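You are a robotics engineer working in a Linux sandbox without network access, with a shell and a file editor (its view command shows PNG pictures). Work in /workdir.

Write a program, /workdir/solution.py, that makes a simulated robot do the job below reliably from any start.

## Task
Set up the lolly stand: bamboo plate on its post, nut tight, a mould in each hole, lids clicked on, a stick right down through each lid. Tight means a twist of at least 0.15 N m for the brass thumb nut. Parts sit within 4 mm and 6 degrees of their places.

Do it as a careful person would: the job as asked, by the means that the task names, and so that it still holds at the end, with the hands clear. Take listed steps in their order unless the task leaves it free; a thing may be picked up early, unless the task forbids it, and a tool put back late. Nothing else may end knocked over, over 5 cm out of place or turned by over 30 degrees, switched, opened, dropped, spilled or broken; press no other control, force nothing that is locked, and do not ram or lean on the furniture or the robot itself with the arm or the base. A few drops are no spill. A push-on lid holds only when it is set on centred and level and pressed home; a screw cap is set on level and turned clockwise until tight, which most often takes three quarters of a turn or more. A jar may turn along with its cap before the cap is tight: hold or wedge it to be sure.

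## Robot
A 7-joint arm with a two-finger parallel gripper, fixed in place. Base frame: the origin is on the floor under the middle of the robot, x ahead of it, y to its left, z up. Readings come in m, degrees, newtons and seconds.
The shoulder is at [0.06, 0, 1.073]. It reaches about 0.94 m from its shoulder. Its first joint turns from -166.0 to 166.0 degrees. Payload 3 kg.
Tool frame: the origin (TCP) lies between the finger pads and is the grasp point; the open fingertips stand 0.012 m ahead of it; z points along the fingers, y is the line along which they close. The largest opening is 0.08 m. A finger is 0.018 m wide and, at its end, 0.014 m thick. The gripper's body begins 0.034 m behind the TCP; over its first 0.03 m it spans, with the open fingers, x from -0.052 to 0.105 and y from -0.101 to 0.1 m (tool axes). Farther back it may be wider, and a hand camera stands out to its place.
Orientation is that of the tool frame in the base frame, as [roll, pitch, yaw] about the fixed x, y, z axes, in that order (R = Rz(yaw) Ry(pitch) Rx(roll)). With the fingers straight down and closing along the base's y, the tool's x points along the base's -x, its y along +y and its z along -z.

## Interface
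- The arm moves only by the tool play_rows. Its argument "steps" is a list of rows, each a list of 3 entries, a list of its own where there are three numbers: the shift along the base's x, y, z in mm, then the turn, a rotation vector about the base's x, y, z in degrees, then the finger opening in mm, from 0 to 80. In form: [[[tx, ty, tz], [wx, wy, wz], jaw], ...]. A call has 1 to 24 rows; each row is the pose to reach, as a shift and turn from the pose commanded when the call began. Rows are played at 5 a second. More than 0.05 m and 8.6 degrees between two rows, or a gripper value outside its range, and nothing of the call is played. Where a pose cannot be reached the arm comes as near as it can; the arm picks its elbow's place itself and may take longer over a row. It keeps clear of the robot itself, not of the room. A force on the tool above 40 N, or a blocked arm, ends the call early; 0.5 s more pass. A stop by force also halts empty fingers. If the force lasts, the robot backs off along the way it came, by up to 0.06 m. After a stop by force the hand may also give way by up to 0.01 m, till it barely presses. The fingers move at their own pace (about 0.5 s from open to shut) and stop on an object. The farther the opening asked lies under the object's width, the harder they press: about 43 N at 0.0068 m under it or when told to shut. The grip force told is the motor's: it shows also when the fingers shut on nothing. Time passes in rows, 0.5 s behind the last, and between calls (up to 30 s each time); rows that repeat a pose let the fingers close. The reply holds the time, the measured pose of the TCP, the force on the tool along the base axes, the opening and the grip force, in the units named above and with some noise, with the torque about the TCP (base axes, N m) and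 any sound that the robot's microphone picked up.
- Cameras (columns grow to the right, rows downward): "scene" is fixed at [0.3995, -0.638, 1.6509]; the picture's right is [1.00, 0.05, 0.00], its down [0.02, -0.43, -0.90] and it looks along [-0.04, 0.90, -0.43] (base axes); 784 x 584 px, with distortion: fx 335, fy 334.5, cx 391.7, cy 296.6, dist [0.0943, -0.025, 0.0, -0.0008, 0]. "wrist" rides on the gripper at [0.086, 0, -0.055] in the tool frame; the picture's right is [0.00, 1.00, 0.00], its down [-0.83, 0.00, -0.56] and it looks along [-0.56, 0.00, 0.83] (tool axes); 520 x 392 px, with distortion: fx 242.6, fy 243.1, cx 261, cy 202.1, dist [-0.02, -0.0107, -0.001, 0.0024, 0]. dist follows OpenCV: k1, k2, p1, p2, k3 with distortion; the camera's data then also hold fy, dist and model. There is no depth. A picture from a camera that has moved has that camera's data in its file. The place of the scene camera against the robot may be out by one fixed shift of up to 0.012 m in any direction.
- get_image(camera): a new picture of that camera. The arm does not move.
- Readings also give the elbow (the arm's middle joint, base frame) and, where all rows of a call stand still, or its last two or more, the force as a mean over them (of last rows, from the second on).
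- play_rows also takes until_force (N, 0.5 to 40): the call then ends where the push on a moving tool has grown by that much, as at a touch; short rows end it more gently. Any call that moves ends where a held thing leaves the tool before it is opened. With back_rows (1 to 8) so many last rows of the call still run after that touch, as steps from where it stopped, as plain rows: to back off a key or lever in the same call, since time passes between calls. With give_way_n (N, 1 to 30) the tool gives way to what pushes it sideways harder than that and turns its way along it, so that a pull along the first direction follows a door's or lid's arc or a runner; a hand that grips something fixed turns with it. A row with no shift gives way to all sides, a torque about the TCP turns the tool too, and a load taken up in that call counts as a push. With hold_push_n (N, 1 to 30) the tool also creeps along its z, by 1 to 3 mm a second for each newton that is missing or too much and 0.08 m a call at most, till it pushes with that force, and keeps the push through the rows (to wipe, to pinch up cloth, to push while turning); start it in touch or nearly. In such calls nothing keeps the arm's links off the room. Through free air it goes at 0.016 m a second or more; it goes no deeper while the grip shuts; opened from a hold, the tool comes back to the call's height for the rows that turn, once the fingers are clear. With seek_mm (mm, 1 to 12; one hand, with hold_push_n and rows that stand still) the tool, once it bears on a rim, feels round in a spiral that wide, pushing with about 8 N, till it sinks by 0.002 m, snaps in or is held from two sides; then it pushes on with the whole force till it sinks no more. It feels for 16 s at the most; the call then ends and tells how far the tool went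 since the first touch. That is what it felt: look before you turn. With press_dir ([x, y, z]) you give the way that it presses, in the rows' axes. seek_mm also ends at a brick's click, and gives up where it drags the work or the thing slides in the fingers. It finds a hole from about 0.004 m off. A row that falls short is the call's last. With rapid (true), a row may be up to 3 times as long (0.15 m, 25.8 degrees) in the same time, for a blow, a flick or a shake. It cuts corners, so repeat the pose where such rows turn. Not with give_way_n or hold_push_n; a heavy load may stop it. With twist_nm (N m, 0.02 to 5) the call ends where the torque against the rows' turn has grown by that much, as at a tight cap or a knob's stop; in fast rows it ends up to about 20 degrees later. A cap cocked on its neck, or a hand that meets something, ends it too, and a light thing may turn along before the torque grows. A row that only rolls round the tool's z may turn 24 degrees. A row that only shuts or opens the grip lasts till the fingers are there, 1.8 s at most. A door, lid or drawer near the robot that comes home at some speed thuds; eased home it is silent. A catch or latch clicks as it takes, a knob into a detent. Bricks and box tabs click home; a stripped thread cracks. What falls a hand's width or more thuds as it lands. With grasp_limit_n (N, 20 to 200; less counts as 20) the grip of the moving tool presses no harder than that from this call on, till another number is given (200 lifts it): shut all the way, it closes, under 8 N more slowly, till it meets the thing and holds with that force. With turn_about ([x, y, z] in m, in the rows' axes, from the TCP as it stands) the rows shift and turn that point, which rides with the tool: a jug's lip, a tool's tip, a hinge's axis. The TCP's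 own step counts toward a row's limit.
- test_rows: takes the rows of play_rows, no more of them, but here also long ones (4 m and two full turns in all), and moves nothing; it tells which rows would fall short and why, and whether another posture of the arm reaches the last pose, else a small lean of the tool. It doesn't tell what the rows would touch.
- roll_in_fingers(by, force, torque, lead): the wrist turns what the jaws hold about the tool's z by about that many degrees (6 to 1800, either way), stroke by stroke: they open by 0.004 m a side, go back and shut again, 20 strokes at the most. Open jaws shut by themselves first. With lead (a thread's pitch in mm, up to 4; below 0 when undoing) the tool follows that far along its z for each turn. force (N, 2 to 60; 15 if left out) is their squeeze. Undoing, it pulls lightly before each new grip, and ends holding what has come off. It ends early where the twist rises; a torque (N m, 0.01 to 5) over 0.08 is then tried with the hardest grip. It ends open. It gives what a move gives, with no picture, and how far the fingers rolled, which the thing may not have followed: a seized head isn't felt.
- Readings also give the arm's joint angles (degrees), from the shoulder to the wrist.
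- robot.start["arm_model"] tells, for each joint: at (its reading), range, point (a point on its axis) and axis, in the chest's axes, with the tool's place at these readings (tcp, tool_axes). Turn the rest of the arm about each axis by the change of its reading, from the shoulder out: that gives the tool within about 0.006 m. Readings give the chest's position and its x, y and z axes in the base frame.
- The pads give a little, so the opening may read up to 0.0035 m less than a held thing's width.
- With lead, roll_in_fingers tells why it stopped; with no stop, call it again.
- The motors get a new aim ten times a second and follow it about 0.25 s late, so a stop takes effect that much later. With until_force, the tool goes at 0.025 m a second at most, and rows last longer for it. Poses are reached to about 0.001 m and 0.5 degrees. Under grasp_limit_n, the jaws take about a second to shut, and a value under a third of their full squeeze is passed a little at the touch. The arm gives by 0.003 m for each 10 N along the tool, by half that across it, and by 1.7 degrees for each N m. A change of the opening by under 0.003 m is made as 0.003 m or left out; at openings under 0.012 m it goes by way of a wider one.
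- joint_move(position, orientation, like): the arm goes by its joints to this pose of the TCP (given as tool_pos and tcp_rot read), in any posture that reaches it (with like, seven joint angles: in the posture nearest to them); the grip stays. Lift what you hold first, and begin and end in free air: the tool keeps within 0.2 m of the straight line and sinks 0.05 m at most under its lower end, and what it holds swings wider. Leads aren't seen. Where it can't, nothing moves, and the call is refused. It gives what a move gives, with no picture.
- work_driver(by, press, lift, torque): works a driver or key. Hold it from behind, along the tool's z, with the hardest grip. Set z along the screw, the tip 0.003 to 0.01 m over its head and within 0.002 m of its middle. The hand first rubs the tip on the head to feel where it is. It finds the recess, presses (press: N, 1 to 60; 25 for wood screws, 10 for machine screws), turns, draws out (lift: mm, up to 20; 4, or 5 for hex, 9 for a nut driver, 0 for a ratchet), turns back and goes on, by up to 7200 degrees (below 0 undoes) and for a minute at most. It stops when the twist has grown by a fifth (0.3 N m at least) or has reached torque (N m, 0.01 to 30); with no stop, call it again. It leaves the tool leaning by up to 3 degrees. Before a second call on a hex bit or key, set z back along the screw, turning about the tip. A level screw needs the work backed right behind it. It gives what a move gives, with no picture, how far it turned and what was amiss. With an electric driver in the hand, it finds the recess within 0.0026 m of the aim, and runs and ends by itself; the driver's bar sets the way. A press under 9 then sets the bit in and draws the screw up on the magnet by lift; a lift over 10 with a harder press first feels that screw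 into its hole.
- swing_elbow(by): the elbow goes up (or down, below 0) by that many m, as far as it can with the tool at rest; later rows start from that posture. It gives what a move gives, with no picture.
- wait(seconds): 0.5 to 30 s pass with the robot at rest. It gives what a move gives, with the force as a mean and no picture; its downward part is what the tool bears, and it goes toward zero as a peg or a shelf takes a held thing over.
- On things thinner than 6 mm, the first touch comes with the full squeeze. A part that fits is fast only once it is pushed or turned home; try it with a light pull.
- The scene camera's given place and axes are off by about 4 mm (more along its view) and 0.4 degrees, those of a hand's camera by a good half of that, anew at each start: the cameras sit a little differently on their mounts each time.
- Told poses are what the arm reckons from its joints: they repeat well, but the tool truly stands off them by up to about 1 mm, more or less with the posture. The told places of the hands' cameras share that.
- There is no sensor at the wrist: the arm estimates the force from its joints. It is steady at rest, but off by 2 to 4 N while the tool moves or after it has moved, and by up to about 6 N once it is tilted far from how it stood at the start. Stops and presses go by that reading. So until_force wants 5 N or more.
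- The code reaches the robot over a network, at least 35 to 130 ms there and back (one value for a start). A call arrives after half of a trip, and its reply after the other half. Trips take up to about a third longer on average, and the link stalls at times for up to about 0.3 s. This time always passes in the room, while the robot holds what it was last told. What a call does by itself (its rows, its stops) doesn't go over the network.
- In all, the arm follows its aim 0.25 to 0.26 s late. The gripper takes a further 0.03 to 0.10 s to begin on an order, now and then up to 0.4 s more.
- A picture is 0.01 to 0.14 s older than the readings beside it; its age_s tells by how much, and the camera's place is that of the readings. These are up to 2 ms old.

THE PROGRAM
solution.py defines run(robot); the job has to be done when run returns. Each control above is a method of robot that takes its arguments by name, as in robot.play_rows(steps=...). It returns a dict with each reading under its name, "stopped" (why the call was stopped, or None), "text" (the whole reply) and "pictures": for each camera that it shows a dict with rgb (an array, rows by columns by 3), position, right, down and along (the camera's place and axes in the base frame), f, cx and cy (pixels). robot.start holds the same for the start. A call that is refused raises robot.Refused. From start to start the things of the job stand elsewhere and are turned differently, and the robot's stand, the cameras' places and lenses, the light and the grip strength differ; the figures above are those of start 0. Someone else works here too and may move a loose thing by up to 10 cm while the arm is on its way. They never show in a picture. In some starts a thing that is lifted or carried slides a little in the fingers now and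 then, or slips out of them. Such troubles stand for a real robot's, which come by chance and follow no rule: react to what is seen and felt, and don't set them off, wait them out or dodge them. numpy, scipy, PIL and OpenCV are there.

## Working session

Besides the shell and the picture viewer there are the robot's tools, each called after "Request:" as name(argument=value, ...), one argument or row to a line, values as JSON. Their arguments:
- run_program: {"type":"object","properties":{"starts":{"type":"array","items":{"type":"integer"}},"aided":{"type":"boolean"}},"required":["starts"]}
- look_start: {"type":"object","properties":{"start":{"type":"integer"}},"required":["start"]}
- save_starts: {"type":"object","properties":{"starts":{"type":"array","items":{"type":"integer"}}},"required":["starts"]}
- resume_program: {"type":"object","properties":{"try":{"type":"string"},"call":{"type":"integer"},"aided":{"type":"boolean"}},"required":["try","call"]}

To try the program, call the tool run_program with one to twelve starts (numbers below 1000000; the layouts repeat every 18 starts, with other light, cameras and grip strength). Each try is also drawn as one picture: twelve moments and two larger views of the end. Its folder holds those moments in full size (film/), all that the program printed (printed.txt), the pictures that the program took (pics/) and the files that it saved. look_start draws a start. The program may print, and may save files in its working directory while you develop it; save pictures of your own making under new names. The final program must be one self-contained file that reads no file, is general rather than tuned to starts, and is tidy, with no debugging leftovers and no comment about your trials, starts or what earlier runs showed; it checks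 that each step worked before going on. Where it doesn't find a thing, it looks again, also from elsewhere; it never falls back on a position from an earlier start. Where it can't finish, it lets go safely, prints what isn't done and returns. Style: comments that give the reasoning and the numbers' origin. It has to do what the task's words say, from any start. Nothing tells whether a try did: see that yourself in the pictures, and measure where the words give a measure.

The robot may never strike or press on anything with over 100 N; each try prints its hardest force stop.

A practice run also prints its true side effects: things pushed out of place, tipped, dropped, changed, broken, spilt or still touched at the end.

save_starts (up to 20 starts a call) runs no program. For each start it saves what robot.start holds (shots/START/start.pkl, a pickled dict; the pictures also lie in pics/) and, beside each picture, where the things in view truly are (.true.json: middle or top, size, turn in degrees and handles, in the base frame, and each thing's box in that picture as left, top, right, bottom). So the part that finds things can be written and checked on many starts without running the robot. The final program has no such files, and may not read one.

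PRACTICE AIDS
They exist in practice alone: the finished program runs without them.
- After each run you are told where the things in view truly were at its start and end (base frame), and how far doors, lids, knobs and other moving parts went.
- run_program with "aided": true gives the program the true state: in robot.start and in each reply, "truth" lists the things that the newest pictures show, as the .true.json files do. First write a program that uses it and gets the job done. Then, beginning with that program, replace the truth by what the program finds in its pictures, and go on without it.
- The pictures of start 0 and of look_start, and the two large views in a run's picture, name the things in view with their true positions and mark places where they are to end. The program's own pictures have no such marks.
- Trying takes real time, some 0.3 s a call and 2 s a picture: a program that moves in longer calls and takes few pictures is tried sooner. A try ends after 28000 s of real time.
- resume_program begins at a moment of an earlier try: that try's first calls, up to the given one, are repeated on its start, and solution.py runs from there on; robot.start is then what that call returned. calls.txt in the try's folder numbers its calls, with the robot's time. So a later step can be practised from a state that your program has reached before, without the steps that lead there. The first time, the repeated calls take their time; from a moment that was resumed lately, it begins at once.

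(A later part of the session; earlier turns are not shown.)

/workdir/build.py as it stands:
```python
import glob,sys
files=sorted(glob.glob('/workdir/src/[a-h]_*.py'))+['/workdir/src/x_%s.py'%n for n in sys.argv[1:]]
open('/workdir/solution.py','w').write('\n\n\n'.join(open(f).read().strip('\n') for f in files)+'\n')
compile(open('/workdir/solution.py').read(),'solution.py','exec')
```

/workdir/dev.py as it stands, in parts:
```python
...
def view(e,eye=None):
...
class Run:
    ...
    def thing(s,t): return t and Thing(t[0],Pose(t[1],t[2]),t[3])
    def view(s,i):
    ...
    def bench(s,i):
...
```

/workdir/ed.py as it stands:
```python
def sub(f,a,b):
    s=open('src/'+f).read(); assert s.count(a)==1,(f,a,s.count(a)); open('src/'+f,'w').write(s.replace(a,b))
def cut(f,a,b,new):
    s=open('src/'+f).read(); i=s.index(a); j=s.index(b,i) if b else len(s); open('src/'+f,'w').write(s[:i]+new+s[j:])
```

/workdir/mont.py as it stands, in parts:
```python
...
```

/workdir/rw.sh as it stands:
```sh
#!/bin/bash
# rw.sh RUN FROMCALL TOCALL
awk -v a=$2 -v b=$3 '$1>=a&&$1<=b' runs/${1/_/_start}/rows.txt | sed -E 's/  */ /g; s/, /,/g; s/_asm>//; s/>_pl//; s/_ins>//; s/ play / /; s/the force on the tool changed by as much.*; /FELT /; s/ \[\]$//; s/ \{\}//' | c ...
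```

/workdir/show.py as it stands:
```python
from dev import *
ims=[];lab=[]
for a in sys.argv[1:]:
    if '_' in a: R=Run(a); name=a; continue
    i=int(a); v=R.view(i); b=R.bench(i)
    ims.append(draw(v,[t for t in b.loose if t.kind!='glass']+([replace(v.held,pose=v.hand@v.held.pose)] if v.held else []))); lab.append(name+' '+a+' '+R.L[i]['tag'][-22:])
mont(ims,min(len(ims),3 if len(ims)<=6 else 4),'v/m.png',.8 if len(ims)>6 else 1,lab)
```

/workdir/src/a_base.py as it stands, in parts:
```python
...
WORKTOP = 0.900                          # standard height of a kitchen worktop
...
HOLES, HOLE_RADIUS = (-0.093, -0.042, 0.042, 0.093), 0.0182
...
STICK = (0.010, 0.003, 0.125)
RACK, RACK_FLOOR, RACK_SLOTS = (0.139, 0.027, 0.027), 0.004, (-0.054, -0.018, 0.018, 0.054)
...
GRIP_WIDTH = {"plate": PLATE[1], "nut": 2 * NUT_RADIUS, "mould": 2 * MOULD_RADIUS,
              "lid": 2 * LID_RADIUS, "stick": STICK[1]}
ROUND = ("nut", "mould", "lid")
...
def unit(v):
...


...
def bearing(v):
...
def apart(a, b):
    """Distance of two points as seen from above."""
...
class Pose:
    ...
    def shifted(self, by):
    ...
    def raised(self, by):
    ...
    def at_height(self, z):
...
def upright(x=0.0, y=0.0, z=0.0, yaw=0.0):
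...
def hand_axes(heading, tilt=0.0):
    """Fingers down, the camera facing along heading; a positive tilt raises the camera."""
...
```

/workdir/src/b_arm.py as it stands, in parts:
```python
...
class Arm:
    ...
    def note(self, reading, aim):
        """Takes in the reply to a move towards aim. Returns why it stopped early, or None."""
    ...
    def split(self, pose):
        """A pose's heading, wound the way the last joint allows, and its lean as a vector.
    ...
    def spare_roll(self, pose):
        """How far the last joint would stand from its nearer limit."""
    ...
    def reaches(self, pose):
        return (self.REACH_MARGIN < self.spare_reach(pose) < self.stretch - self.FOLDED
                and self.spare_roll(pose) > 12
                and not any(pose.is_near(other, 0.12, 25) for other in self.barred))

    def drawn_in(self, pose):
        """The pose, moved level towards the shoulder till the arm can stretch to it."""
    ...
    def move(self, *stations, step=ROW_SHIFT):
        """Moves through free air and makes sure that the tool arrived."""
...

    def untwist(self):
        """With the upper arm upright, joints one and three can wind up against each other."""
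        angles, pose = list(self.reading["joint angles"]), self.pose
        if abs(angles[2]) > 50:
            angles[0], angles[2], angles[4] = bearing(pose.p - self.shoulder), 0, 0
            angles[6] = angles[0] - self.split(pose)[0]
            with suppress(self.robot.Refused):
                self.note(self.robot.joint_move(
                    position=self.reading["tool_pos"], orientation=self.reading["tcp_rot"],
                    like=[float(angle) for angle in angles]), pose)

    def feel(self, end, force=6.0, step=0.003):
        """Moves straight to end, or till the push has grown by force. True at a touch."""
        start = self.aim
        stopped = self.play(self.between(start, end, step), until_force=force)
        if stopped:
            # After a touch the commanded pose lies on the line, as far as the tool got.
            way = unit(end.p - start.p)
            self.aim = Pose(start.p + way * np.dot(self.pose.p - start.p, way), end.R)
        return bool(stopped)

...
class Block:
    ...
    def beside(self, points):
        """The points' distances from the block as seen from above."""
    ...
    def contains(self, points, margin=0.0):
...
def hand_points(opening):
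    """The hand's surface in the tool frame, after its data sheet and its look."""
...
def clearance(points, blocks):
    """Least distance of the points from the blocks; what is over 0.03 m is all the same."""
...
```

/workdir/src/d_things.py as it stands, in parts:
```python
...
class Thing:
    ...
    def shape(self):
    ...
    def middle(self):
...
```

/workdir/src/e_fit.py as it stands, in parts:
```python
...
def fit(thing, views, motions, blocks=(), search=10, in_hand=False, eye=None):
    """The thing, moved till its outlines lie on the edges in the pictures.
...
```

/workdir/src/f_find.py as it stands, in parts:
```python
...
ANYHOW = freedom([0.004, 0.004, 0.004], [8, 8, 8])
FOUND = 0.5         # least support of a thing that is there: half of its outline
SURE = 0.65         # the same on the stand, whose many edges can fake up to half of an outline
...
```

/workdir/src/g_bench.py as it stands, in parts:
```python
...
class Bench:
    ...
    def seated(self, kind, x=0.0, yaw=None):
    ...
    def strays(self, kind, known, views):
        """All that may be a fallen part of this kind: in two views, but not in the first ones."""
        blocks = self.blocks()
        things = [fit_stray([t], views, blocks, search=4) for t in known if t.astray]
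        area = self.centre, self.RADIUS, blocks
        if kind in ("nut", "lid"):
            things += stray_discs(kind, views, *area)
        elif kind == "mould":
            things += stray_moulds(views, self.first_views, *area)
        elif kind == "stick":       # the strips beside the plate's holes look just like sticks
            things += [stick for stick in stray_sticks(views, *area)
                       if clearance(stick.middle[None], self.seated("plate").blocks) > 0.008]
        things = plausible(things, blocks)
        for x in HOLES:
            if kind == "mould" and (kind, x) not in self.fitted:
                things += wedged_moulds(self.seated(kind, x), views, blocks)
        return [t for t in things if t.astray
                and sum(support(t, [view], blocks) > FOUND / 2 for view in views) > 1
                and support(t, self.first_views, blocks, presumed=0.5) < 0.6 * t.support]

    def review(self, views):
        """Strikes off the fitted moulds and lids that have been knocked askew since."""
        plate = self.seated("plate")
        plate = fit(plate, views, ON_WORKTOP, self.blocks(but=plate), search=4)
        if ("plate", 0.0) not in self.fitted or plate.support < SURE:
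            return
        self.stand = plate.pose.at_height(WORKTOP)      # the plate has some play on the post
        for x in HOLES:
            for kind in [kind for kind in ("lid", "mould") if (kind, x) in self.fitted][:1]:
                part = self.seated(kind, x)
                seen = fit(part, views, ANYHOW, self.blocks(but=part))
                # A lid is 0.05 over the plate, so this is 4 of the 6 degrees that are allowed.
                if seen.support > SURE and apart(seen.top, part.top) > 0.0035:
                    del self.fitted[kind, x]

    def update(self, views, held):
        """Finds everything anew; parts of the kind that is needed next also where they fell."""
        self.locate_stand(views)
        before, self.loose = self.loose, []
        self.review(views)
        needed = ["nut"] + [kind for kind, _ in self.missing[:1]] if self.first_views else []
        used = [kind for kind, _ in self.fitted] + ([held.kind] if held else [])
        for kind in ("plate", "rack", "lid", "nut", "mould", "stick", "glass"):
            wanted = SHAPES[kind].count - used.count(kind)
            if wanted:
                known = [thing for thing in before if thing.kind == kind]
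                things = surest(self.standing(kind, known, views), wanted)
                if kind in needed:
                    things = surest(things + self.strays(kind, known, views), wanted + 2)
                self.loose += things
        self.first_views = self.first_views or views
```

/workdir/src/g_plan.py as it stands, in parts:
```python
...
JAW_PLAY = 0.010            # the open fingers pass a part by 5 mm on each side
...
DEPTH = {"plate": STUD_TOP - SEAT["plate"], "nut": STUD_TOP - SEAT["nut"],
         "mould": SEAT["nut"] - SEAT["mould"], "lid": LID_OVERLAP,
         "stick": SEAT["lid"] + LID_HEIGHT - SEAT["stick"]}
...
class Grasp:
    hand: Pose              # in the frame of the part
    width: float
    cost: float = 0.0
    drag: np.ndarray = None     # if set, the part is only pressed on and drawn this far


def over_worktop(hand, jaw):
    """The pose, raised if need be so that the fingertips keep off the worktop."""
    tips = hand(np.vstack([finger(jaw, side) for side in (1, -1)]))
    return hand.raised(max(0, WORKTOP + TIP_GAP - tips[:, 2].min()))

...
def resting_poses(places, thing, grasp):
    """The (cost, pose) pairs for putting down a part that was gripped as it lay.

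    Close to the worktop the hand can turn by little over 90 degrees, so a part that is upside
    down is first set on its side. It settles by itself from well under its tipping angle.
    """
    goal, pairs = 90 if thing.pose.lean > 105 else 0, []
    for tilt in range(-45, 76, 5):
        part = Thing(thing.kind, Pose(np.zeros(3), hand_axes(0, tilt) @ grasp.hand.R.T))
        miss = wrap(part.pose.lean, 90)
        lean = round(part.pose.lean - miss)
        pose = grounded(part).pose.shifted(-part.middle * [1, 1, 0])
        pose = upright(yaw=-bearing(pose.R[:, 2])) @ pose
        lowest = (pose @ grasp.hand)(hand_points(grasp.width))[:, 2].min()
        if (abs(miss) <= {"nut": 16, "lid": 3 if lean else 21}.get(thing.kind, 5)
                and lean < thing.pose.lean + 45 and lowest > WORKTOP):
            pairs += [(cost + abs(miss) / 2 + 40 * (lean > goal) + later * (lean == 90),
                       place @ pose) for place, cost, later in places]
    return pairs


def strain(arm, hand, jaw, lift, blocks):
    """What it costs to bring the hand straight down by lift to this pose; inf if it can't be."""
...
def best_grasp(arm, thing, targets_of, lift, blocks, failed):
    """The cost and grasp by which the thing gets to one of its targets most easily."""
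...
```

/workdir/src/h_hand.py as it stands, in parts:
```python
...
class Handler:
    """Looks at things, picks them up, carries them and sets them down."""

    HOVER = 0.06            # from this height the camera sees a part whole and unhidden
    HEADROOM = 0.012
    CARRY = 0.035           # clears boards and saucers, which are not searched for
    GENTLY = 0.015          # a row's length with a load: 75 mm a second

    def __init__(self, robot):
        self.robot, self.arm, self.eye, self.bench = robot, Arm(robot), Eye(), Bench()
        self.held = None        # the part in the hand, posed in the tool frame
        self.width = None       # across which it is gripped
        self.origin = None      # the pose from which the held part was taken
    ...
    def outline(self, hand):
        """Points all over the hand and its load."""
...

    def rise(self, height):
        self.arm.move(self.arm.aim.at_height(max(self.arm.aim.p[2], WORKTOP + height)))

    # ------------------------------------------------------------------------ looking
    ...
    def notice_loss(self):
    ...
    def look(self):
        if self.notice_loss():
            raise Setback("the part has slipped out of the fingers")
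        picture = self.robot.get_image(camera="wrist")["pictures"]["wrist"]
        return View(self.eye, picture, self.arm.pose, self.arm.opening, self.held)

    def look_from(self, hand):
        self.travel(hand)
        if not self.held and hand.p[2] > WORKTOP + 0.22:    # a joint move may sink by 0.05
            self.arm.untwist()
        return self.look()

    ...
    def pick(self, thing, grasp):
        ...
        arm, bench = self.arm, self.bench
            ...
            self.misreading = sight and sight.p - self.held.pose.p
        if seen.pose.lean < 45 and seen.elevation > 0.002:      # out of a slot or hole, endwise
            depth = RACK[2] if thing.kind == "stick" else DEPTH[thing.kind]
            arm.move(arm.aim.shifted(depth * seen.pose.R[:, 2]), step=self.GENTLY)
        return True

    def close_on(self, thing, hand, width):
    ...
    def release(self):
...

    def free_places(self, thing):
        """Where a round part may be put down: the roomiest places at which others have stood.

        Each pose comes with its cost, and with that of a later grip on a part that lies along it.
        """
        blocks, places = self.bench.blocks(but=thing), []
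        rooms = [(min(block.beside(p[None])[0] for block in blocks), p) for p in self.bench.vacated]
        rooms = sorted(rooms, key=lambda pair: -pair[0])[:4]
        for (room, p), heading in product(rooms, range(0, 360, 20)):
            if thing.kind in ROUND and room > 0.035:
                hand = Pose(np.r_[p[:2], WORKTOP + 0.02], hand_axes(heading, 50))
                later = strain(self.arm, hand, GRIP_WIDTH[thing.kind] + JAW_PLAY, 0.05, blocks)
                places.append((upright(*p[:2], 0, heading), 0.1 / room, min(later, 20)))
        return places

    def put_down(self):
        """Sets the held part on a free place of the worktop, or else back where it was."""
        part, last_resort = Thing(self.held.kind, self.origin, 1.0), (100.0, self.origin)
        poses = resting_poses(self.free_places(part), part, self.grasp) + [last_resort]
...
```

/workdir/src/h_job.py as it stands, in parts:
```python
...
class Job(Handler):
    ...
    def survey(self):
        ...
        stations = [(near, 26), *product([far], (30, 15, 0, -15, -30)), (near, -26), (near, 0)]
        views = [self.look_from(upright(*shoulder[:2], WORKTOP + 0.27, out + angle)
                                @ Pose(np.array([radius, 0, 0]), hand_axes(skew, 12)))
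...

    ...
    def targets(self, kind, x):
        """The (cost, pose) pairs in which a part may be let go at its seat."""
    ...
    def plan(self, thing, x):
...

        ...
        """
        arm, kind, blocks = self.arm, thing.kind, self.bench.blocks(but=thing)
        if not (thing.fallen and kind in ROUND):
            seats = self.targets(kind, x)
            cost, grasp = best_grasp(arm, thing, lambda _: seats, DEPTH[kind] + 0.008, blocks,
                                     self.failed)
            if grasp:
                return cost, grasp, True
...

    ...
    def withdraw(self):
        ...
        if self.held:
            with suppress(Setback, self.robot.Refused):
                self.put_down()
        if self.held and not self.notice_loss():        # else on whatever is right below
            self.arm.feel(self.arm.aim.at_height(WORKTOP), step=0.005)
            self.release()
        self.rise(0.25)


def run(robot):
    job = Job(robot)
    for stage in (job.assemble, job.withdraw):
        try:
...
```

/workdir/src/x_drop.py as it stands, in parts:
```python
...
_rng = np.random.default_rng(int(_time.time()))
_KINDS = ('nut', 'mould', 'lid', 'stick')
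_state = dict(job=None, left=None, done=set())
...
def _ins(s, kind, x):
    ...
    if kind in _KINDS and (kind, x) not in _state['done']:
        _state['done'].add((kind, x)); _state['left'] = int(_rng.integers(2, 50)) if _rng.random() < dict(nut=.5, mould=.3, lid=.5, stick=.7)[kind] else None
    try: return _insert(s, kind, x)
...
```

```bash
cd /workdir && grep -E "PIC (207|208) " runs/029_start4/rows.txt; ./rw.sh 029_4 655 661 200 | grep -v PIC | tail -2; python show.py 029_4 202 206 208; cp v/m.png v/a.png; python show.py 029_14 346 347 369; python -c "
import cv2,numpy as np
cv2.imwrite('v/m.png',np.vstack([cv2.imread('v/a.png'),cv2.imread('v/m.png')]))"
```

```text
627 PIC 207 _ins>bring>two_looks
629 PIC 208 _ins>bring>two_looks
658 survey>travel>move 13 1252.8 [0.347,0.6117,1.1699] [-180.0,-12.0,-90.1] [-1.0,0.0,-3.2] 0.0 0.0089 [50.4,38.4,30.5,50.1,-22.1,106.8,-17.2]
660 survey>travel>move 15 1256.7 [0.4958,0.5165,1.1703] [-179.9,-12.0,-105.1] [-1.5,0.2,-0.1] -0.05 0.0089 [37.9,37.5,25.4,50.3,-19.1,106.1,-18.5]
```

View /workdir/v/m.png

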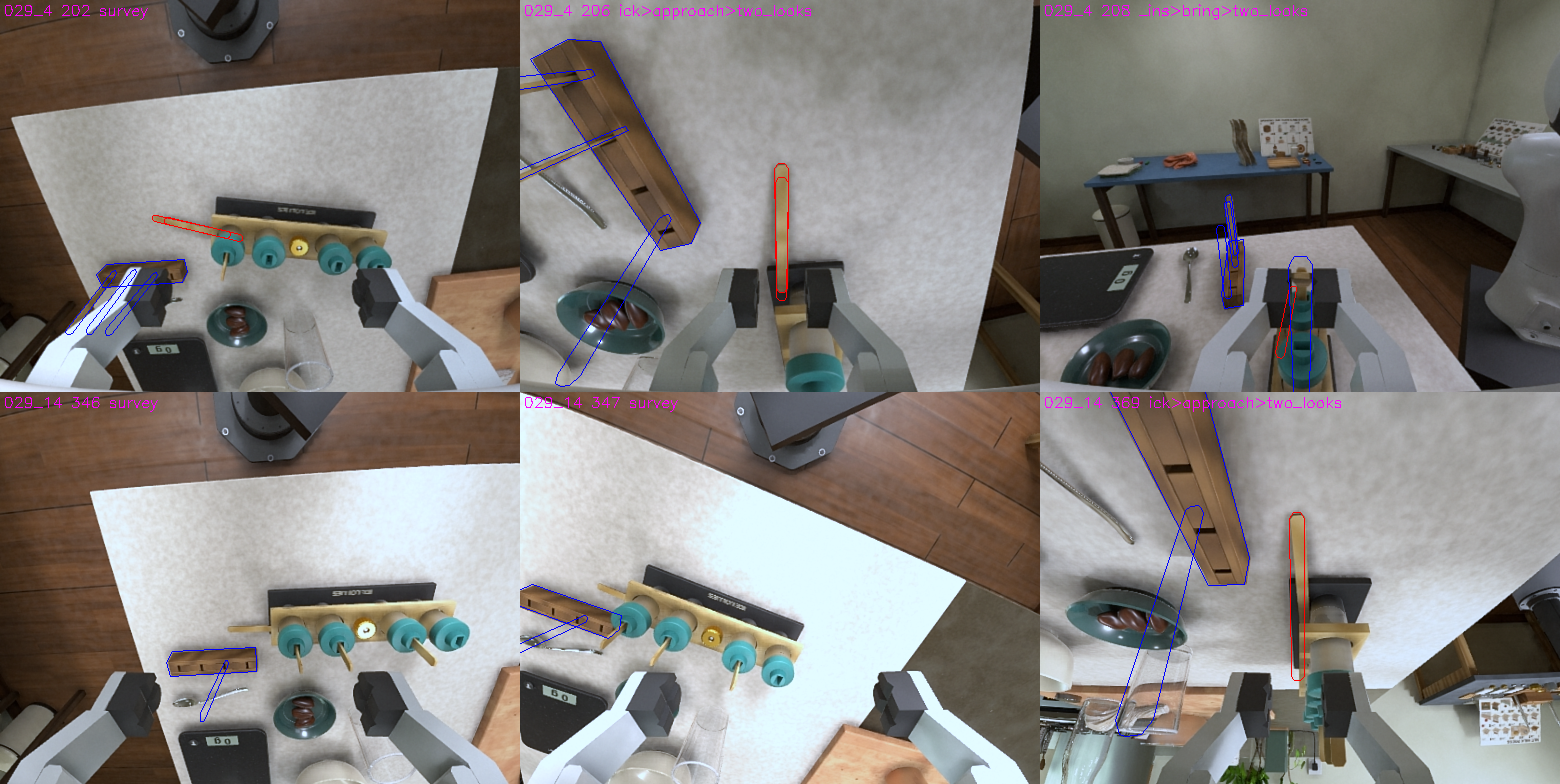

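```bash
cd /workdir && python - <<'E'
import glob,re,collections
real=collections.Counter(); n=0
for f in sorted(glob.glob('runs/0[12]*_start*/out.txt')):
    L=open(f).read().splitlines(); last=None; 
    n+= ('set up' in L[-1] or 'Not done' in L[-1]) if L else 0
    for i,l in enumerate(L):
        if l.startswith('   !') and (('stopped in row' in l and 'left the tool' in l) or 'slipped out' in l):
            k=[m for m in L[:i] if ' choose ' in m]
            if k: real[k[-1].split()[2]]+=1
        if ' choose stick' in l: last=l
        if ' close_on ' in l and last and 'stick F' in last and ' choose ' in ''.join(L[max(0,i-3):i]) :
            out=[]
            for m in L[i+1:i+40]:
                if ' lower stick' in m: out.append(m.split()[3])
                if 'SLID' in m: out.append('S')
                if m.startswith('   !'): out.append(m[5:32]); break
                if 'DONE' in m: out.append('OK'); break
            print(f.split('/')[1], re.sub(r'\s+',' ',re.search(r'F\d+',last).group()+' '+re.search(r'lean \[.*?\] at \d+',last).group()), l.split()[-1], ' '.join(out)); last=None
print(real,n)
E
```

```text
017_start1 F9 lean [ 0 61 0] at 101 1.9 79.1 78.9 79.1 79.1 80.3 80.1 80.2 80.3 80.3 the stick does not find the
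017_start12 F90 lean [ 0 25 0] at 117 8.7 the arm fell short of its a
017_start12 F90 lean [0 0 0] at 114 8.7 DROP stick row 8 of 44
017_start12 F90 lean [0 0 0] at 114 8.7 the arm fell short of its a
017_start12 F90 lean [ 0 45 0] at 118 8.7 S 0.3 OK
017_start9 F90 lean [ 0 15 0] at 116 8.6 the lid is not where it sho
017_start9 F90 lean [0 0 0] at 114 1.7 57.0 -7.5 OK
029_start4 F96 lean [0 4 0] at 113 8.9 the lid is not where it sho
029_start7 F90 lean [ 0 -35 0] at 117 9.0 S S 77.5 77.2 77.2 75.9 75.0 44.1 the stick is not where it s
029_start7 F93 lean [ 0 -18 0] at 116 2.2 DROP stick row 43 of 62
029_start8 F109 lean [ 0 -14 0] at 113 1.8 the arm fell short of its a
029_start8 F108 lean [ 0 12 0] at 112 1.9 the lid is not where it sho
Counter({'mould': 10, 'lid': 6, 'stick': 4, 'nut': 4}) 41
```

```bash
cd /workdir && python - <<'E'
import glob,re,collections
c=collections.defaultdict(collections.Counter)
for f in sorted(glob.glob('runs/01[3-9]_start*/out.txt')+glob.glob('runs/020_start*/out.txt')):
    for l in open(f):
        m=re.search(r'choose (\w+) \[.*lean \[\s*(-?\d+)\s+(-?\d+).*direct',l)
        if m: c[m.group(1)][int(round(int(m.group(3)),-1))]+=1
for k in c: print(k,sorted(c[k].items()))
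E
cat dev.py t25.py mk_res.py code_a.txt
```

```text
plate [(0, 24)]
nut [(-30, 7), (-20, 3), (-10, 7), (0, 25), (10, 5), (30, 3), (40, 1), (50, 2)]
mould [(-20, 4), (-10, 8), (0, 65), (10, 8), (20, 5), (30, 1), (40, 3), (50, 1)]
lid [(-30, 4), (-20, 7), (-10, 9), (0, 78)]
stick [(-20, 3), (-10, 14), (0, 54)]
import glob,ds,numpy as np,cv2,sys,os
from mont import mont
np.set_printoptions(suppress=True,linewidth=200,precision=2)
for _f in sorted(glob.glob('/workdir/src/[a-h]_*.py')): exec(compile(open(_f).read(),_f,'exec'))
RUNS=['runs/007_start5']+sorted(glob.glob('runs/009*'))
NAMES={'lolly stand':'stand','bamboo plate':'plate','brass thumb nut':'nut','lolly mould':'mould','slotted lid':'lid','lolly stick':'stick','drinking glass':'glass'}
TALL={'stand':.067,'plate':.008,'nut':.015,'mould':.078,'lid':.022,'stick':.125,'glass':.109}
def truth(e,kind,maxtilt=5):
    return [upright(*t['centre'][:2],t['foot_top_z'][0],t['yaw']) for t in e['truth'] if NAMES.get(t['name'])==kind and t['tilt']<=maxtilt]
def view(e,eye=None):
    h=Pose(np.array(e['tool_pos']),Rotation.from_euler('xyz',e['tcp_rot'],degrees=True).as_matrix())
    return View(eye or Eye(),dict(e['pic'],rgb=ds.rgb(e)),h,e['opening'])
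def crop(im,c,r,out=200):
    s=out/(2*r); M=np.array([[s,0,out/2-s*c[0]],[0,s,out/2-s*c[1]]])
    return np.clip(cv2.warpAffine(im,M,(out,out),flags=cv2.INTER_CUBIC),0,255).astype(np.uint8),M
def overlay(v,things,c=None,r=None,out=300,in_hand=False,blocks=()):
    P=v.project(np.vstack([t.pose(t.shape.points) for t in things])); P=np.clip(P,0,[520,392])
    if c is None: c=(P.min(0)+P.max(0))/2; r=np.ptp(P,axis=0).max()/2+6
    im,M=crop(v.rgb*190,c,r,out)
    for t in things:
        for tr in traces_of(t,v,blocks,in_hand):
            for p,ok in zip(tr.pixels,tr.confirmed()): cv2.circle(im,tuple(np.int32((M@np.r_[p,1]).round())),1,(0,0,255) if ok else (255,0,0),-1)
    return im
FLAT=freedom([.004,.004,0],[0,0,3])
def calibrated(L):
    eye=Eye(); C=[e for e in L if e['tag']=='calib']; V=[view(e,eye) for e in C]
    t=Thing('plate',truth(C[0],'plate')[0])
    for k in range(2): t=fit(t,V,FLAT,eye=eye)
    return eye,t,V
import pickle
class Run:
    def __init__(s,d):
        d=d if d.startswith('runs') else 'runs/'+d.replace('_','_start'); s.d=d; s.L=ds.load(d); s.S={}
        with open(d+'/states.pkl','rb') as f:
            while True:
                try: x=pickle.load(f); s.S[x['pic']]=x
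                except EOFError: break
    def thing(s,t): return t and Thing(t[0],Pose(t[1],t[2]),t[3])
    def view(s,i):
        x=s.S[i]; eye=Eye(); eye.mount=Pose(*s.S[max(s.S)]['mount']); v=view(s.L[i],eye); v.held=s.thing(x['held']); return v
    def bench(s,i):
        x=s.S[i]; b=Bench(); b.centre=x['centre']; b.stand=x['stand'] and Pose(*x['stand']); b.fitted=dict(x['fitted']); b.loose=[s.thing(t) for t in x['loose']]; b.vacated=list(x['vacated'])
        F=[k for k,e in enumerate(s.L) if e['tag'].endswith('survey')][:8]
        if i>F[-1]: b.first_views=[s.view(k) for k in F]
        return b
    def truth(s,i,kind): return [(t['centre'],t['yaw'],t['tilt']) for t in s.L[i]['truth'] if NAMES.get(t['name'])==kind]
def draw(v,things):
    im=np.clip(v.rgb*190,0,255).astype(np.uint8)
    for t in things:
        for c in t.shape.contours[:1]: cv2.polylines(im,[cv2.convexHull(np.int32(np.clip(v.project(t.pose(c.points)),-2000,2000)))],True,(255,0,0) if t.fallen else (0,0,255))
    return im
class Fake:
    Refused=KeyError
    def __init__(s,n): s.start=pickle.load(open('shots/%d/start.pkl'%(n%18),'rb'))
def job_at(R,i):
    j=Job(Fake(int(R.d.split('start')[1]))); j.bench=R.bench(i); j.arm.aim=R.view(i).hand; return j
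from dev import *
import time
cv2.setNumThreads(1)
for d in sys.argv[1:]:
    R=Run(d); S=[i for i,e in enumerate(R.L) if e['tag'].endswith('survey')]
    for j in range(int(os.environ.get("FROM",0))*8,len(S),8*int(os.environ.get("STEP",1))):
        I=S[j:j+8]
        if len(I)<8: continue
        V=[R.view(i) for i in I]; J=job_at(R,I[0]); b=J.bench
        t=time.time()
        try: b.update(V,V[-1].held)
        except Setback as e: print(e)
        o=[]; need,x=(b.missing or [('stick',0.093)])[0]
        for th in b.loose:
            if th.kind=='glass': continue
            T=[y for i in I for y in R.truth(i,th.kind)]
            y=min(T,key=lambda y:np.linalg.norm(y[0]-th.middle)) if T else None
            e=1000*np.linalg.norm(y[0]-th.middle) if y else 0
            if th.astray or e>3.5: o.append('%s%s %.2f e%.0f%s'%(th.kind[:3],'F%.0f@%.0f'%(th.pose.lean,1000*th.elevation) if th.astray else '',th.support,e,' t%.0f'%y[2] if y and y[2] else ''))
        t1=time.time()
        try:
            th,g,direct=J.choose(need,x); c='%s%.0f %s'%(th.kind[:3],th.pose.lean,'direct' if direct else 'MOVE' if g.drag is None else 'DRAG')
        except (Setback,KeyError) as e: c='NONE'
        print(d,I[0],need,'%.0f+%.0fs'%(t1-t,time.time()-t1),''.join(t.kind[0] for t in b.loose),'|'.join(o),'->',c,flush=True)
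# mk_res.py RUN PIC CODE : solution.py that takes up the state saved at that picture and runs CODE
import sys,pickle,subprocess,base64
from dev import *
R=Run(sys.argv[1]); i=int(sys.argv[2]); x=R.S[i]
subprocess.run([sys.executable,'build.py','log']+sys.argv[4:],check=True)
def plain(o):
    if isinstance(o,np.ndarray): return 'np.array(%r)'%o.tolist()
    if isinstance(o,(list,tuple)): return ('[%s]' if isinstance(o,list) else '(%s,)')%','.join(map(plain,o))
    if isinstance(o,dict): return '{%s}'%','.join('%s:%s'%(plain(k),plain(v)) for k,v in o.items())
    if isinstance(o,np.generic): return repr(o.item())
    return repr(o)
open('solution.py','a').write('''
def _run(robot):
    x = %s
    job = Job(robot); b = job.bench; th = lambda t: t and Thing(t[0], Pose(t[1], t[2]), t[3])
    job.eye.mount = Pose(*x['mount']); b.centre = x['centre']; b.stand = Pose(*x['stand']); b.fitted = x['fitted']
    b.loose = [th(t) for t in x['loose']]; b.vacated = x['vacated']; job.held = th(x['held']); arm = job.arm
    if job.held:
        job.width = GRIP_WIDTH[job.held.kind]; job.origin = arm.aim @ job.held.pose; arm.jaw = 0
    job.find_work = lambda: None
%s
'''%(plain(x),'\n'.join('    '+l for l in sys.argv[3].split('\n'))))
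print('call',x['n'])
job.notice_loss(); v = job.look(); v.rgb[:] = 1; b.first_views = [v]
job.plate_rest = upright(0.254, 0.425, 0.9, -41); job.begun = {('plate', 0.0), ('nut', 0.0)}
del STEPS[3:]; job.ATTEMPTS = 4
job.assemble()
```

```bash
cd /workdir && python - <<'E'
from ed import *
sub('b_arm.py','''                and self.spare_roll(pose) > 12
''','''                and self.spare_roll(pose) > 12 and pose.lean > 100      # the fingers point down
''')
sub('g_plan.py','''    drag: np.ndarray = None     # if set, the part is only pressed on and drawn this far
''','''    drag: np.ndarray = None     # if set, the part is only pressed on and drawn this far

    @property
    def tilt(self):
        """That of the hand when the part is upright."""
        return bearing([-self.hand.R[2, 2], self.hand.R[2, 0]])
''')
sub('g_plan.py','''        lowest = (pose @ grasp.hand)(hand_points(grasp.width))[:, 2].min()
        if (abs(miss) <= {"nut": 16, "lid": 3 if lean else 21}.get(thing.kind, 5)
                and lean < thing.pose.lean + 45 and lowest > WORKTOP):
''','''        sunk = WORKTOP - (pose @ grasp.hand)(hand_points(grasp.width))[:, 2].min()
        fits = sunk < 0 and lean < thing.pose.lean + 45
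        if thing.kind == "stick":       # it cannot stand, but may drop by the fingertips' length
            pose, fits = pose.raised(max(sunk, 0)), sunk < 0.012 and lean == 90
        if fits and abs(miss) <= {"nut": 16, "lid": 3 if lean else 21}.get(thing.kind, 5):
''')
cut('h_hand.py','    def free_places(','    def put_down(','''    def free_places(self, thing):
        """Where a part may be put down: the roomiest places at which others have stood.

        Each pose comes with its cost, and with that of a later grip on a part that lies along it.
        """
        blocks, places = self.bench.blocks(but=thing), []
        rooms = [(min(block.beside(p[None])[0] for block in blocks), p) for p in self.bench.vacated]
        rooms = sorted(rooms, key=lambda pair: -pair[0])[:4]
        hand = Pose(np.array([thing.shape.height / 2 - 0.01, 0, WORKTOP + 0.02]), hand_axes(0, 50))
        for (room, p), heading in product(rooms, range(0, 360, 20)):
            if room > max(0.035, np.ptp(thing.shape.points, axis=0).max() / 2):
                place = upright(*p[:2], 0, heading)
                later = strain(self.arm, place @ hand, GRIP_WIDTH[thing.kind] + JAW_PLAY, 0.05,
                               blocks)
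                places.append((place, 0.1 / room, min(later, 20)))
        return places

''')
sub('h_job.py','''        if not (thing.fallen and kind in ROUND):
            seats = self.targets(kind, x)
            cost, grasp = best_grasp(arm, thing, lambda _: seats, DEPTH[kind] + 0.008, blocks,
                                     self.failed)
''','''        propped = kind == "stick" and thing.middle[2] > WORKTOP + 0.6 * STICK[0]
        if not (thing.fallen and (propped or kind in ROUND)):
            cost, grasp = best_grasp(arm, thing, seats_for, DEPTH[kind] + 0.008, blocks,
                                     self.failed)
''')
sub('h_job.py','''        arm, kind, blocks = self.arm, thing.kind, self.bench.blocks(but=thing)
''','''        def seats_for(grasp):       # at a tilt of 57 degrees the camera would see a stick end on
            return seats if kind != "stick" or -56 < grasp.tilt < 41 else []

        arm, kind, blocks = self.arm, thing.kind, self.bench.blocks(but=thing)
        seats = self.targets(kind, x)
''')
sub('g_bench.py','''                       if clearance(stick.middle[None], self.seated("plate").blocks) > 0.008]''','''                       if not self.seated("plate").blocks[0].contains(stick.middle[None], 0.008)]''')
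E
cat > t35.py <<'E'
# support of the seated parts in the last survey
from dev import *
cv2.setNumThreads(1)
for d in sys.argv[1:]:
    R=Run(d); S=[i for i,e in enumerate(R.L) if e['tag'].endswith('survey')]
    for j in sorted({len(S)-8, 8*(len(S)//16)}):
        I=S[j:j+8]; V=[R.view(i) for i in I]; b=R.bench(I[0]); b.loose=[]; o=[]
        if ('mould',HOLES[0]) not in b.fitted: continue
        for x in HOLES:
            s=''
            for k in ('mould','lid','stick'):
                if k=='stick' and ('lid',x) not in b.fitted: continue
                p=b.seated(k,x) if (k,x) in b.fitted or k!='stick' else b.seated(k,x,b.fitted['lid',x])
                s+='%s%02d'%(k[0].upper() if (k,x) in b.fitted else k[0],100*fit(p,V,ANYHOW,b.blocks(but=p)).support)
            o.append(s)
        print(d,I[0],*o,flush=True)
E
export OMP_NUM_THREADS=1; (python t35.py 029_7 020_19 020_20 020_22 020_23 020_26 > o0.txt &  python t35.py 020_27 020_29 020_30 020_33 020_35 029_11 020_32 > o1.txt; wait); cat o0.txt o1.txt
```

```text
029_7 169 M50L94S82 M66L95s04 M36L94s03 M69L96s07
029_7 232 M56L91S62 M23L04S01 M59L91S87 M43L90S88
020_19 128 M46L92S73 M35L91S52 M52L93S82 M36L91S77
020_20 131 M40L94S79 M24L91S58 M27L91S82 M48L90S79
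020_22 126 M44L94S77 M64L95S70 M48L92S84 M43L92S87
020_23 78 M47L95s00 M85l15 M81l11 M76l08
020_23 141 M29L92S81 M53L92S79 M55L91S77 M43L91S85
020_26 142 M29L91S78 M34L92S56 M35L93S70 M45L92S83
020_27 81 M83l10 M80l11 M77l12 m49l04
020_27 162 M44L94S80 M58L93S61 M55L92S69 M50L89S70
020_29 129 M40L92S82 M42L94S59 M47L92S82 M53L90S80
020_30 81 M84l11 M86l10 M84l15 M86l09
020_30 150 M56L93S82 M59L93S87 M53L93S77 M63L95S79
020_33 130 M26L93S77 M24L93S18 M63L93S79 M57L93S78
020_35 126 M41L94S78 M32L93S78 M57L93S78 M37L94S86
029_11 96 M83l11 M90l10 M81l13 m23l06
029_11 128 M83l11 M80l07 M86l09 m23l06
020_32 141 M56L94s05 M65L94s05 M60L93s05 M81l07
020_32 189 M31L93s05 M64L94s04 M61L93s05 M82l05
```

```bash
cd /workdir && python - <<'E'
from ed import *
cut('g_bench.py','''        for x in HOLES:
            for kind in [kind for kind in ("lid", "mould")''','    def update(','''        for x in HOLES:
            for kind in [kind for kind in ("stick", "lid", "mould") if (kind, x) in self.fitted]:
                part = self.seated(kind, x)
                seen = fit(part, views, ANYHOW, self.blocks(but=part))
                if seen.support < (FOUND if kind in ROUND else 0.1):    # a stick may be edge on
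                    del self.fitted[kind, x]
                elif kind in ROUND:
                    # A lid is 0.05 over the plate, so this is 4 of the 6 degrees that are allowed.
                    if seen.support > SURE and apart(seen.top, part.top) > 0.0035:
                        del self.fitted[kind, x]
                    break       # it hides what is under it

''')
sub('g_bench.py','"""Strikes off the fitted moulds and lids that have been knocked askew since."""','"""Strikes off the fitted parts that are gone or have been knocked askew since."""')
cut('b_arm.py','    def untwist(','    def feel(','''    def untwist(self):
        """With the upper arm upright, joints one and three can wind up against each other."""
        angles, pose = list(self.reading["joint angles"]), self.pose
        if abs(angles[2]) > 50:
            heading = self.split(pose)[0]
            angles[0], angles[2], angles[4] = bearing(pose.p - self.shoulder), 0, 0
            angles[6] = angles[0] - heading
            if pose.lean < 150:     # a strong slant may have no plainer posture
                pose = self.drawn_in(Pose(pose.p, hand_axes(heading)))
            with suppress(self.robot.Refused):
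                self.note(self.robot.joint_move(
                    position=pose.p.tolist(), like=[float(angle) for angle in angles],
                    orientation=Rotation.from_matrix(pose.R).as_euler("xyz", True).tolist()), pose)

''')
sub('h_hand.py','''    def rise(self, height):
        self.arm.move(self.arm.aim.at_height(max(self.arm.aim.p[2], WORKTOP + height)))
''','''    def rise(self):
        """Goes straight up so far that a joint move, which may sink by 0.05, is safe."""
        self.notice_loss()
        height = WORKTOP + (0.32 if self.held else self.OVERVIEW)
        self.arm.move(self.arm.aim.at_height(max(self.arm.aim.p[2], height)))
        self.arm.untwist()
''')
sub('h_hand.py','''        if not self.held and hand.p[2] > WORKTOP + 0.22:    # a joint move may sink by 0.05
''','''        if not self.held and hand.p[2] > WORKTOP + self.OVERVIEW - 0.05:
''')
sub('h_hand.py','''    HEADROOM = 0.012
''','''    OVERVIEW = 0.27         # from this one it sees half a metre, and a nut still has 20 pixels
    HEADROOM = 0.012
''')
sub('h_job.py','''        self.notice_loss()
        self.rise(0.27)
''','''        self.rise()
''')
sub('h_job.py','WORKTOP + 0.27, out + angle)','WORKTOP + self.OVERVIEW, out + angle)')
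cut('h_job.py','''        self.notice_loss()
        if self.held:
            with suppress(Setback, self.robot.Refused):''','\n\ndef run(','''        with suppress(Setback, self.robot.Refused):
            self.rise()
            if self.held:
                self.put_down()
        if self.held and not self.notice_loss():        # else on whatever is right below
            with suppress(Setback):
                self.arm.feel(self.arm.aim.at_height(WORKTOP), step=0.005)
            self.release()
        self.rise()
''')
sub('h_hand.py','''        if seen.pose.lean < 45 and seen.elevation > 0.002:      # out of a slot or hole, endwise
            depth = RACK[2] if thing.kind == "stick" else DEPTH[thing.kind]
            arm.move(arm.aim.shifted(depth * seen.pose.R[:, 2]), step=self.GENTLY)
        return True
''','''        self.draw_out(seen)
        return True

    def draw_out(self, part):
        """Draws the gripped part endwise out of a slot or hole, or from under the plate or a lid."""
        arm, axis, blocks = self.arm, part.pose.R[:, 2], self.bench.blocks()
        if part.pose.lean < 45 and part.elevation > 0.002:
            depth = RACK[2] if part.kind == "stick" else DEPTH[part.kind]
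            arm.move(arm.aim.shifted(depth * axis), step=self.GENTLY)
        elif part.kind == "stick":      # lifted at once, it would lever them up
            roofs = [block for block in blocks if block.pose.p[2] > part.pose.p[2]]
            hand, step = arm.aim.raised(0.004), 0.01 * unit(axis * [1, 1, 0])
            while (clearance(self.outline(hand), roofs) < 0
                   and strain(arm, hand.shifted(step), self.width, 0.0, blocks) < np.inf):
                hand = hand.shifted(step)
            arm.move(arm.aim.raised(0.004), hand, step=self.GENTLY)
''')
E
OMP_NUM_THREADS=1 FROM=5 python t25.py 029_4 > o0.txt & cd /workdir; OMP_NUM_THREADS=1 FROM=15 python t25.py 029_14 >o1.txt; OMP_NUM_THREADS=1 FROM=3 python t25.py 029_8 029_7 >>o1.txt; wait; grep -h stick o0.txt o1.txt | cut -c1-200; grep -E "bring" runs/029_start2/rows.txt | sed -E 's/  */ /g; s/, /,/g' | cut -c1-150 | tail -4; grep -E "choose|DROP" runs/029_start2/out.txt | head -3; python show.py 029_2 13 24 31 | tail -1
```

```text
029_4 183 stick 22+3s rsssssgg stiF84@-0 0.96 e1 t84|stiF84@2 0.82 e20 t84|sti 0.13 e30 t1 -> sti84 DRAG
029_4 195 stick 19+22s rsssssgg stiF84@-1 0.96 e1 t84|stiF84@1 0.89 e11 t84|sti 0.13 e73 t1 -> sti96 DRAG
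029_4 209 stick 32+0s rssgggg  -> sti1 direct
029_4 219 stick 34+0s rssgggg  -> sti1 direct
029_4 229 stick 28+0s rssggg  -> sti1 direct
029_4 239 stick 29+0s rssgggg  -> sti1 direct
029_14 306 stick 26+4s rsssssgggg stiF83@1 0.95 e1 t81|stiF82@2 0.88 e8 t81|sti 0.12 e33 t1 -> sti83 DRAG
029_14 325 stick 22+1s rssgggg stiF82@1 0.93 e1 t81|sti 0.26 e111 t81 -> sti82 DRAG
029_14 340 stick 25+2s rssg stiF81@0 0.94 e1 t81|sti 0.08 e91 t81 -> sti81 DRAG
029_14 350 stick 58+6s rsssgggg stiF82@0 0.95 e1 t81|stiF83@3 0.86 e16 t81|sti 0.21 e136 t81 -> sti82 DRAG
029_14 360 stick 34+4s rsssgggg stiF52@-2 0.57 e27 t81|stiF48@-2 0.56 e34 t81|sti 0.27 e112 t81 -> sti128 MOVE
029_8 139 stick 29+1s rssssggg stiF71@2 0.89 e2 t72|sti 0.01 e34 t1 -> sti109 MOVE
029_8 151 stick 21+0s rssgggg  -> sti1 direct
029_8 159 stick 31+1s rssssgggg stiF108@2 0.90 e2 t71|sti 0.02 e31 t1 -> sti108 MOVE
029_7 133 stick 32+4s rssssgggg stiF90@0 0.97 e1 t90|sti 0.21 e35 t1 -> sti90 DRAG
029_7 145 stick 26+2s rssssggg stiF90@0 0.97 e1 t90|sti 0.16 e35 t1 -> sti90 direct
029_7 169 stick 27+7s rsssssgg stiF80@57 0.58 e2 t92|stiF51@22 0.57 e15 t92|stiF87@66 0.51 e20 t92 -> sti2 direct
029_7 181 stick 32+10s rsssssgggg stiF86@67 0.63 e3 t92|stiF86@65 0.52 e20 t92|sti 0.19 e28 t1 -> sti86 DRAG
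029_7 202 stick 33+8s rssssgggg stiF93@66 0.74 e1 t92|stiF93@65 0.57 e22 t92|sti 0.17 e36 t1 -> sti87 DRAG
125 play _ins>bring>two_looks>travel>move>_pl {} 18 221.8 [0.1268,0.4619,1.0214] [-179.9,0.2,-21.3] [1.1,-0.9,-0.9] -0.08 0.0537 [96.9,-10.7,-14.9,138
126 PIC 46 _ins>bring>two_looks
127 play _ins>bring>two_looks>travel>move>_pl {} 8 224.1 [0.1524,0.5271,1.0216] [-179.9,0.2,-21.3] [0.0,-0.3,-0.7] 0.02 0.0537 [95.5,0.9,-15.5,125.1,0
128 PIC 47 _ins>bring>two_looks
30/13 choose plate [181 345 904] head 0 lean [0 0 0] at 13 direct
53/20 choose nut [122 410 907] head 100 lean [0 0 0] at 13 direct
   ! DROP nut row 21 of 22
```

View /workdir/v/m.png

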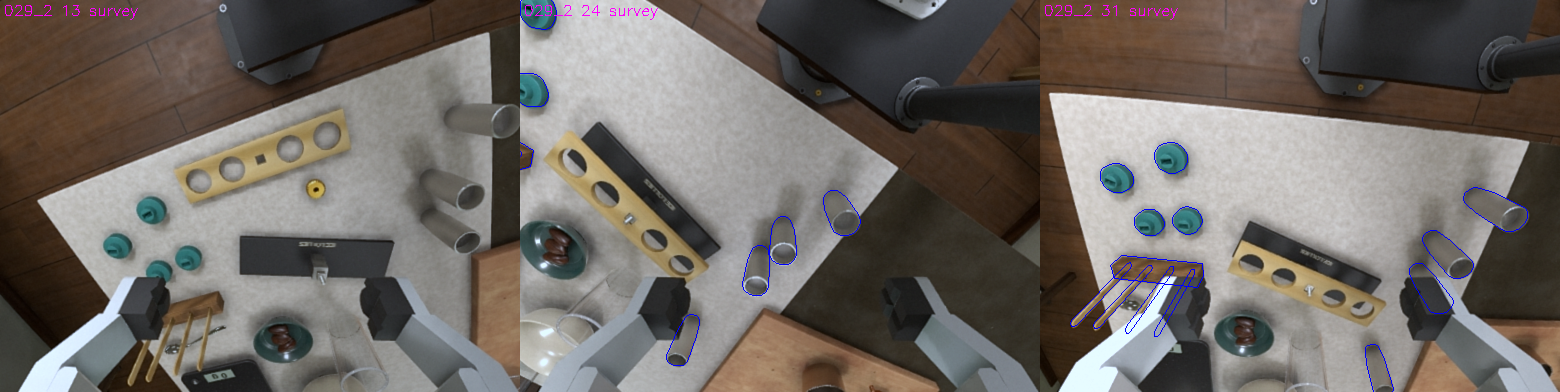

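```bash
cd /workdir && python - <<'E'
from ed import *
sub('g_plan.py','''    goal, pairs = 90 if thing.pose.lean > 105 else 0, []''','''    goal, pairs = 90 if thing.pose.lean > 105 or thing.kind == "stick" else 0, []''')
s=open('src/x_drop.py').read().replace("_KINDS = ('nut', 'mould', 'lid', 'stick')","_KINDS = ('stick',)").replace("stick=.7","stick=.9")
open('src/x_dropstick.py','w').write(s)
E
(OMP_NUM_THREADS=1 FROM=5 STEP=9 python t25.py 029_4 > o0.txt; OMP_NUM_THREADS=1 FROM=3 STEP=2 python t25.py 029_7 >>o0.txt) & cd /workdir; OMP_NUM_THREADS=1 FROM=15 python t25.py 029_14 >o1.txt;  wait; grep -h stick o0.txt o1.txt | sed 's/stiF.*->//' | cut -c1-200; python build.py log dropstick
```

```text
029_7 133 stick 28+4s rssssgggg  sti90 DRAG
029_7 169 stick 29+6s rsssssgg  sti2 direct
029_7 202 stick 35+3s rssssgggg  sti93 MOVE
029_14 306 stick 32+4s rsssssgggg  sti98 MOVE
029_14 325 stick 31+2s rssgggg  sti98 MOVE
029_14 340 stick 35+2s rssg  sti99 MOVE
029_14 350 stick 37+4s rsssgggg  sti98 MOVE
029_14 360 stick 30+3s rsssgggg  sti128 MOVE
```

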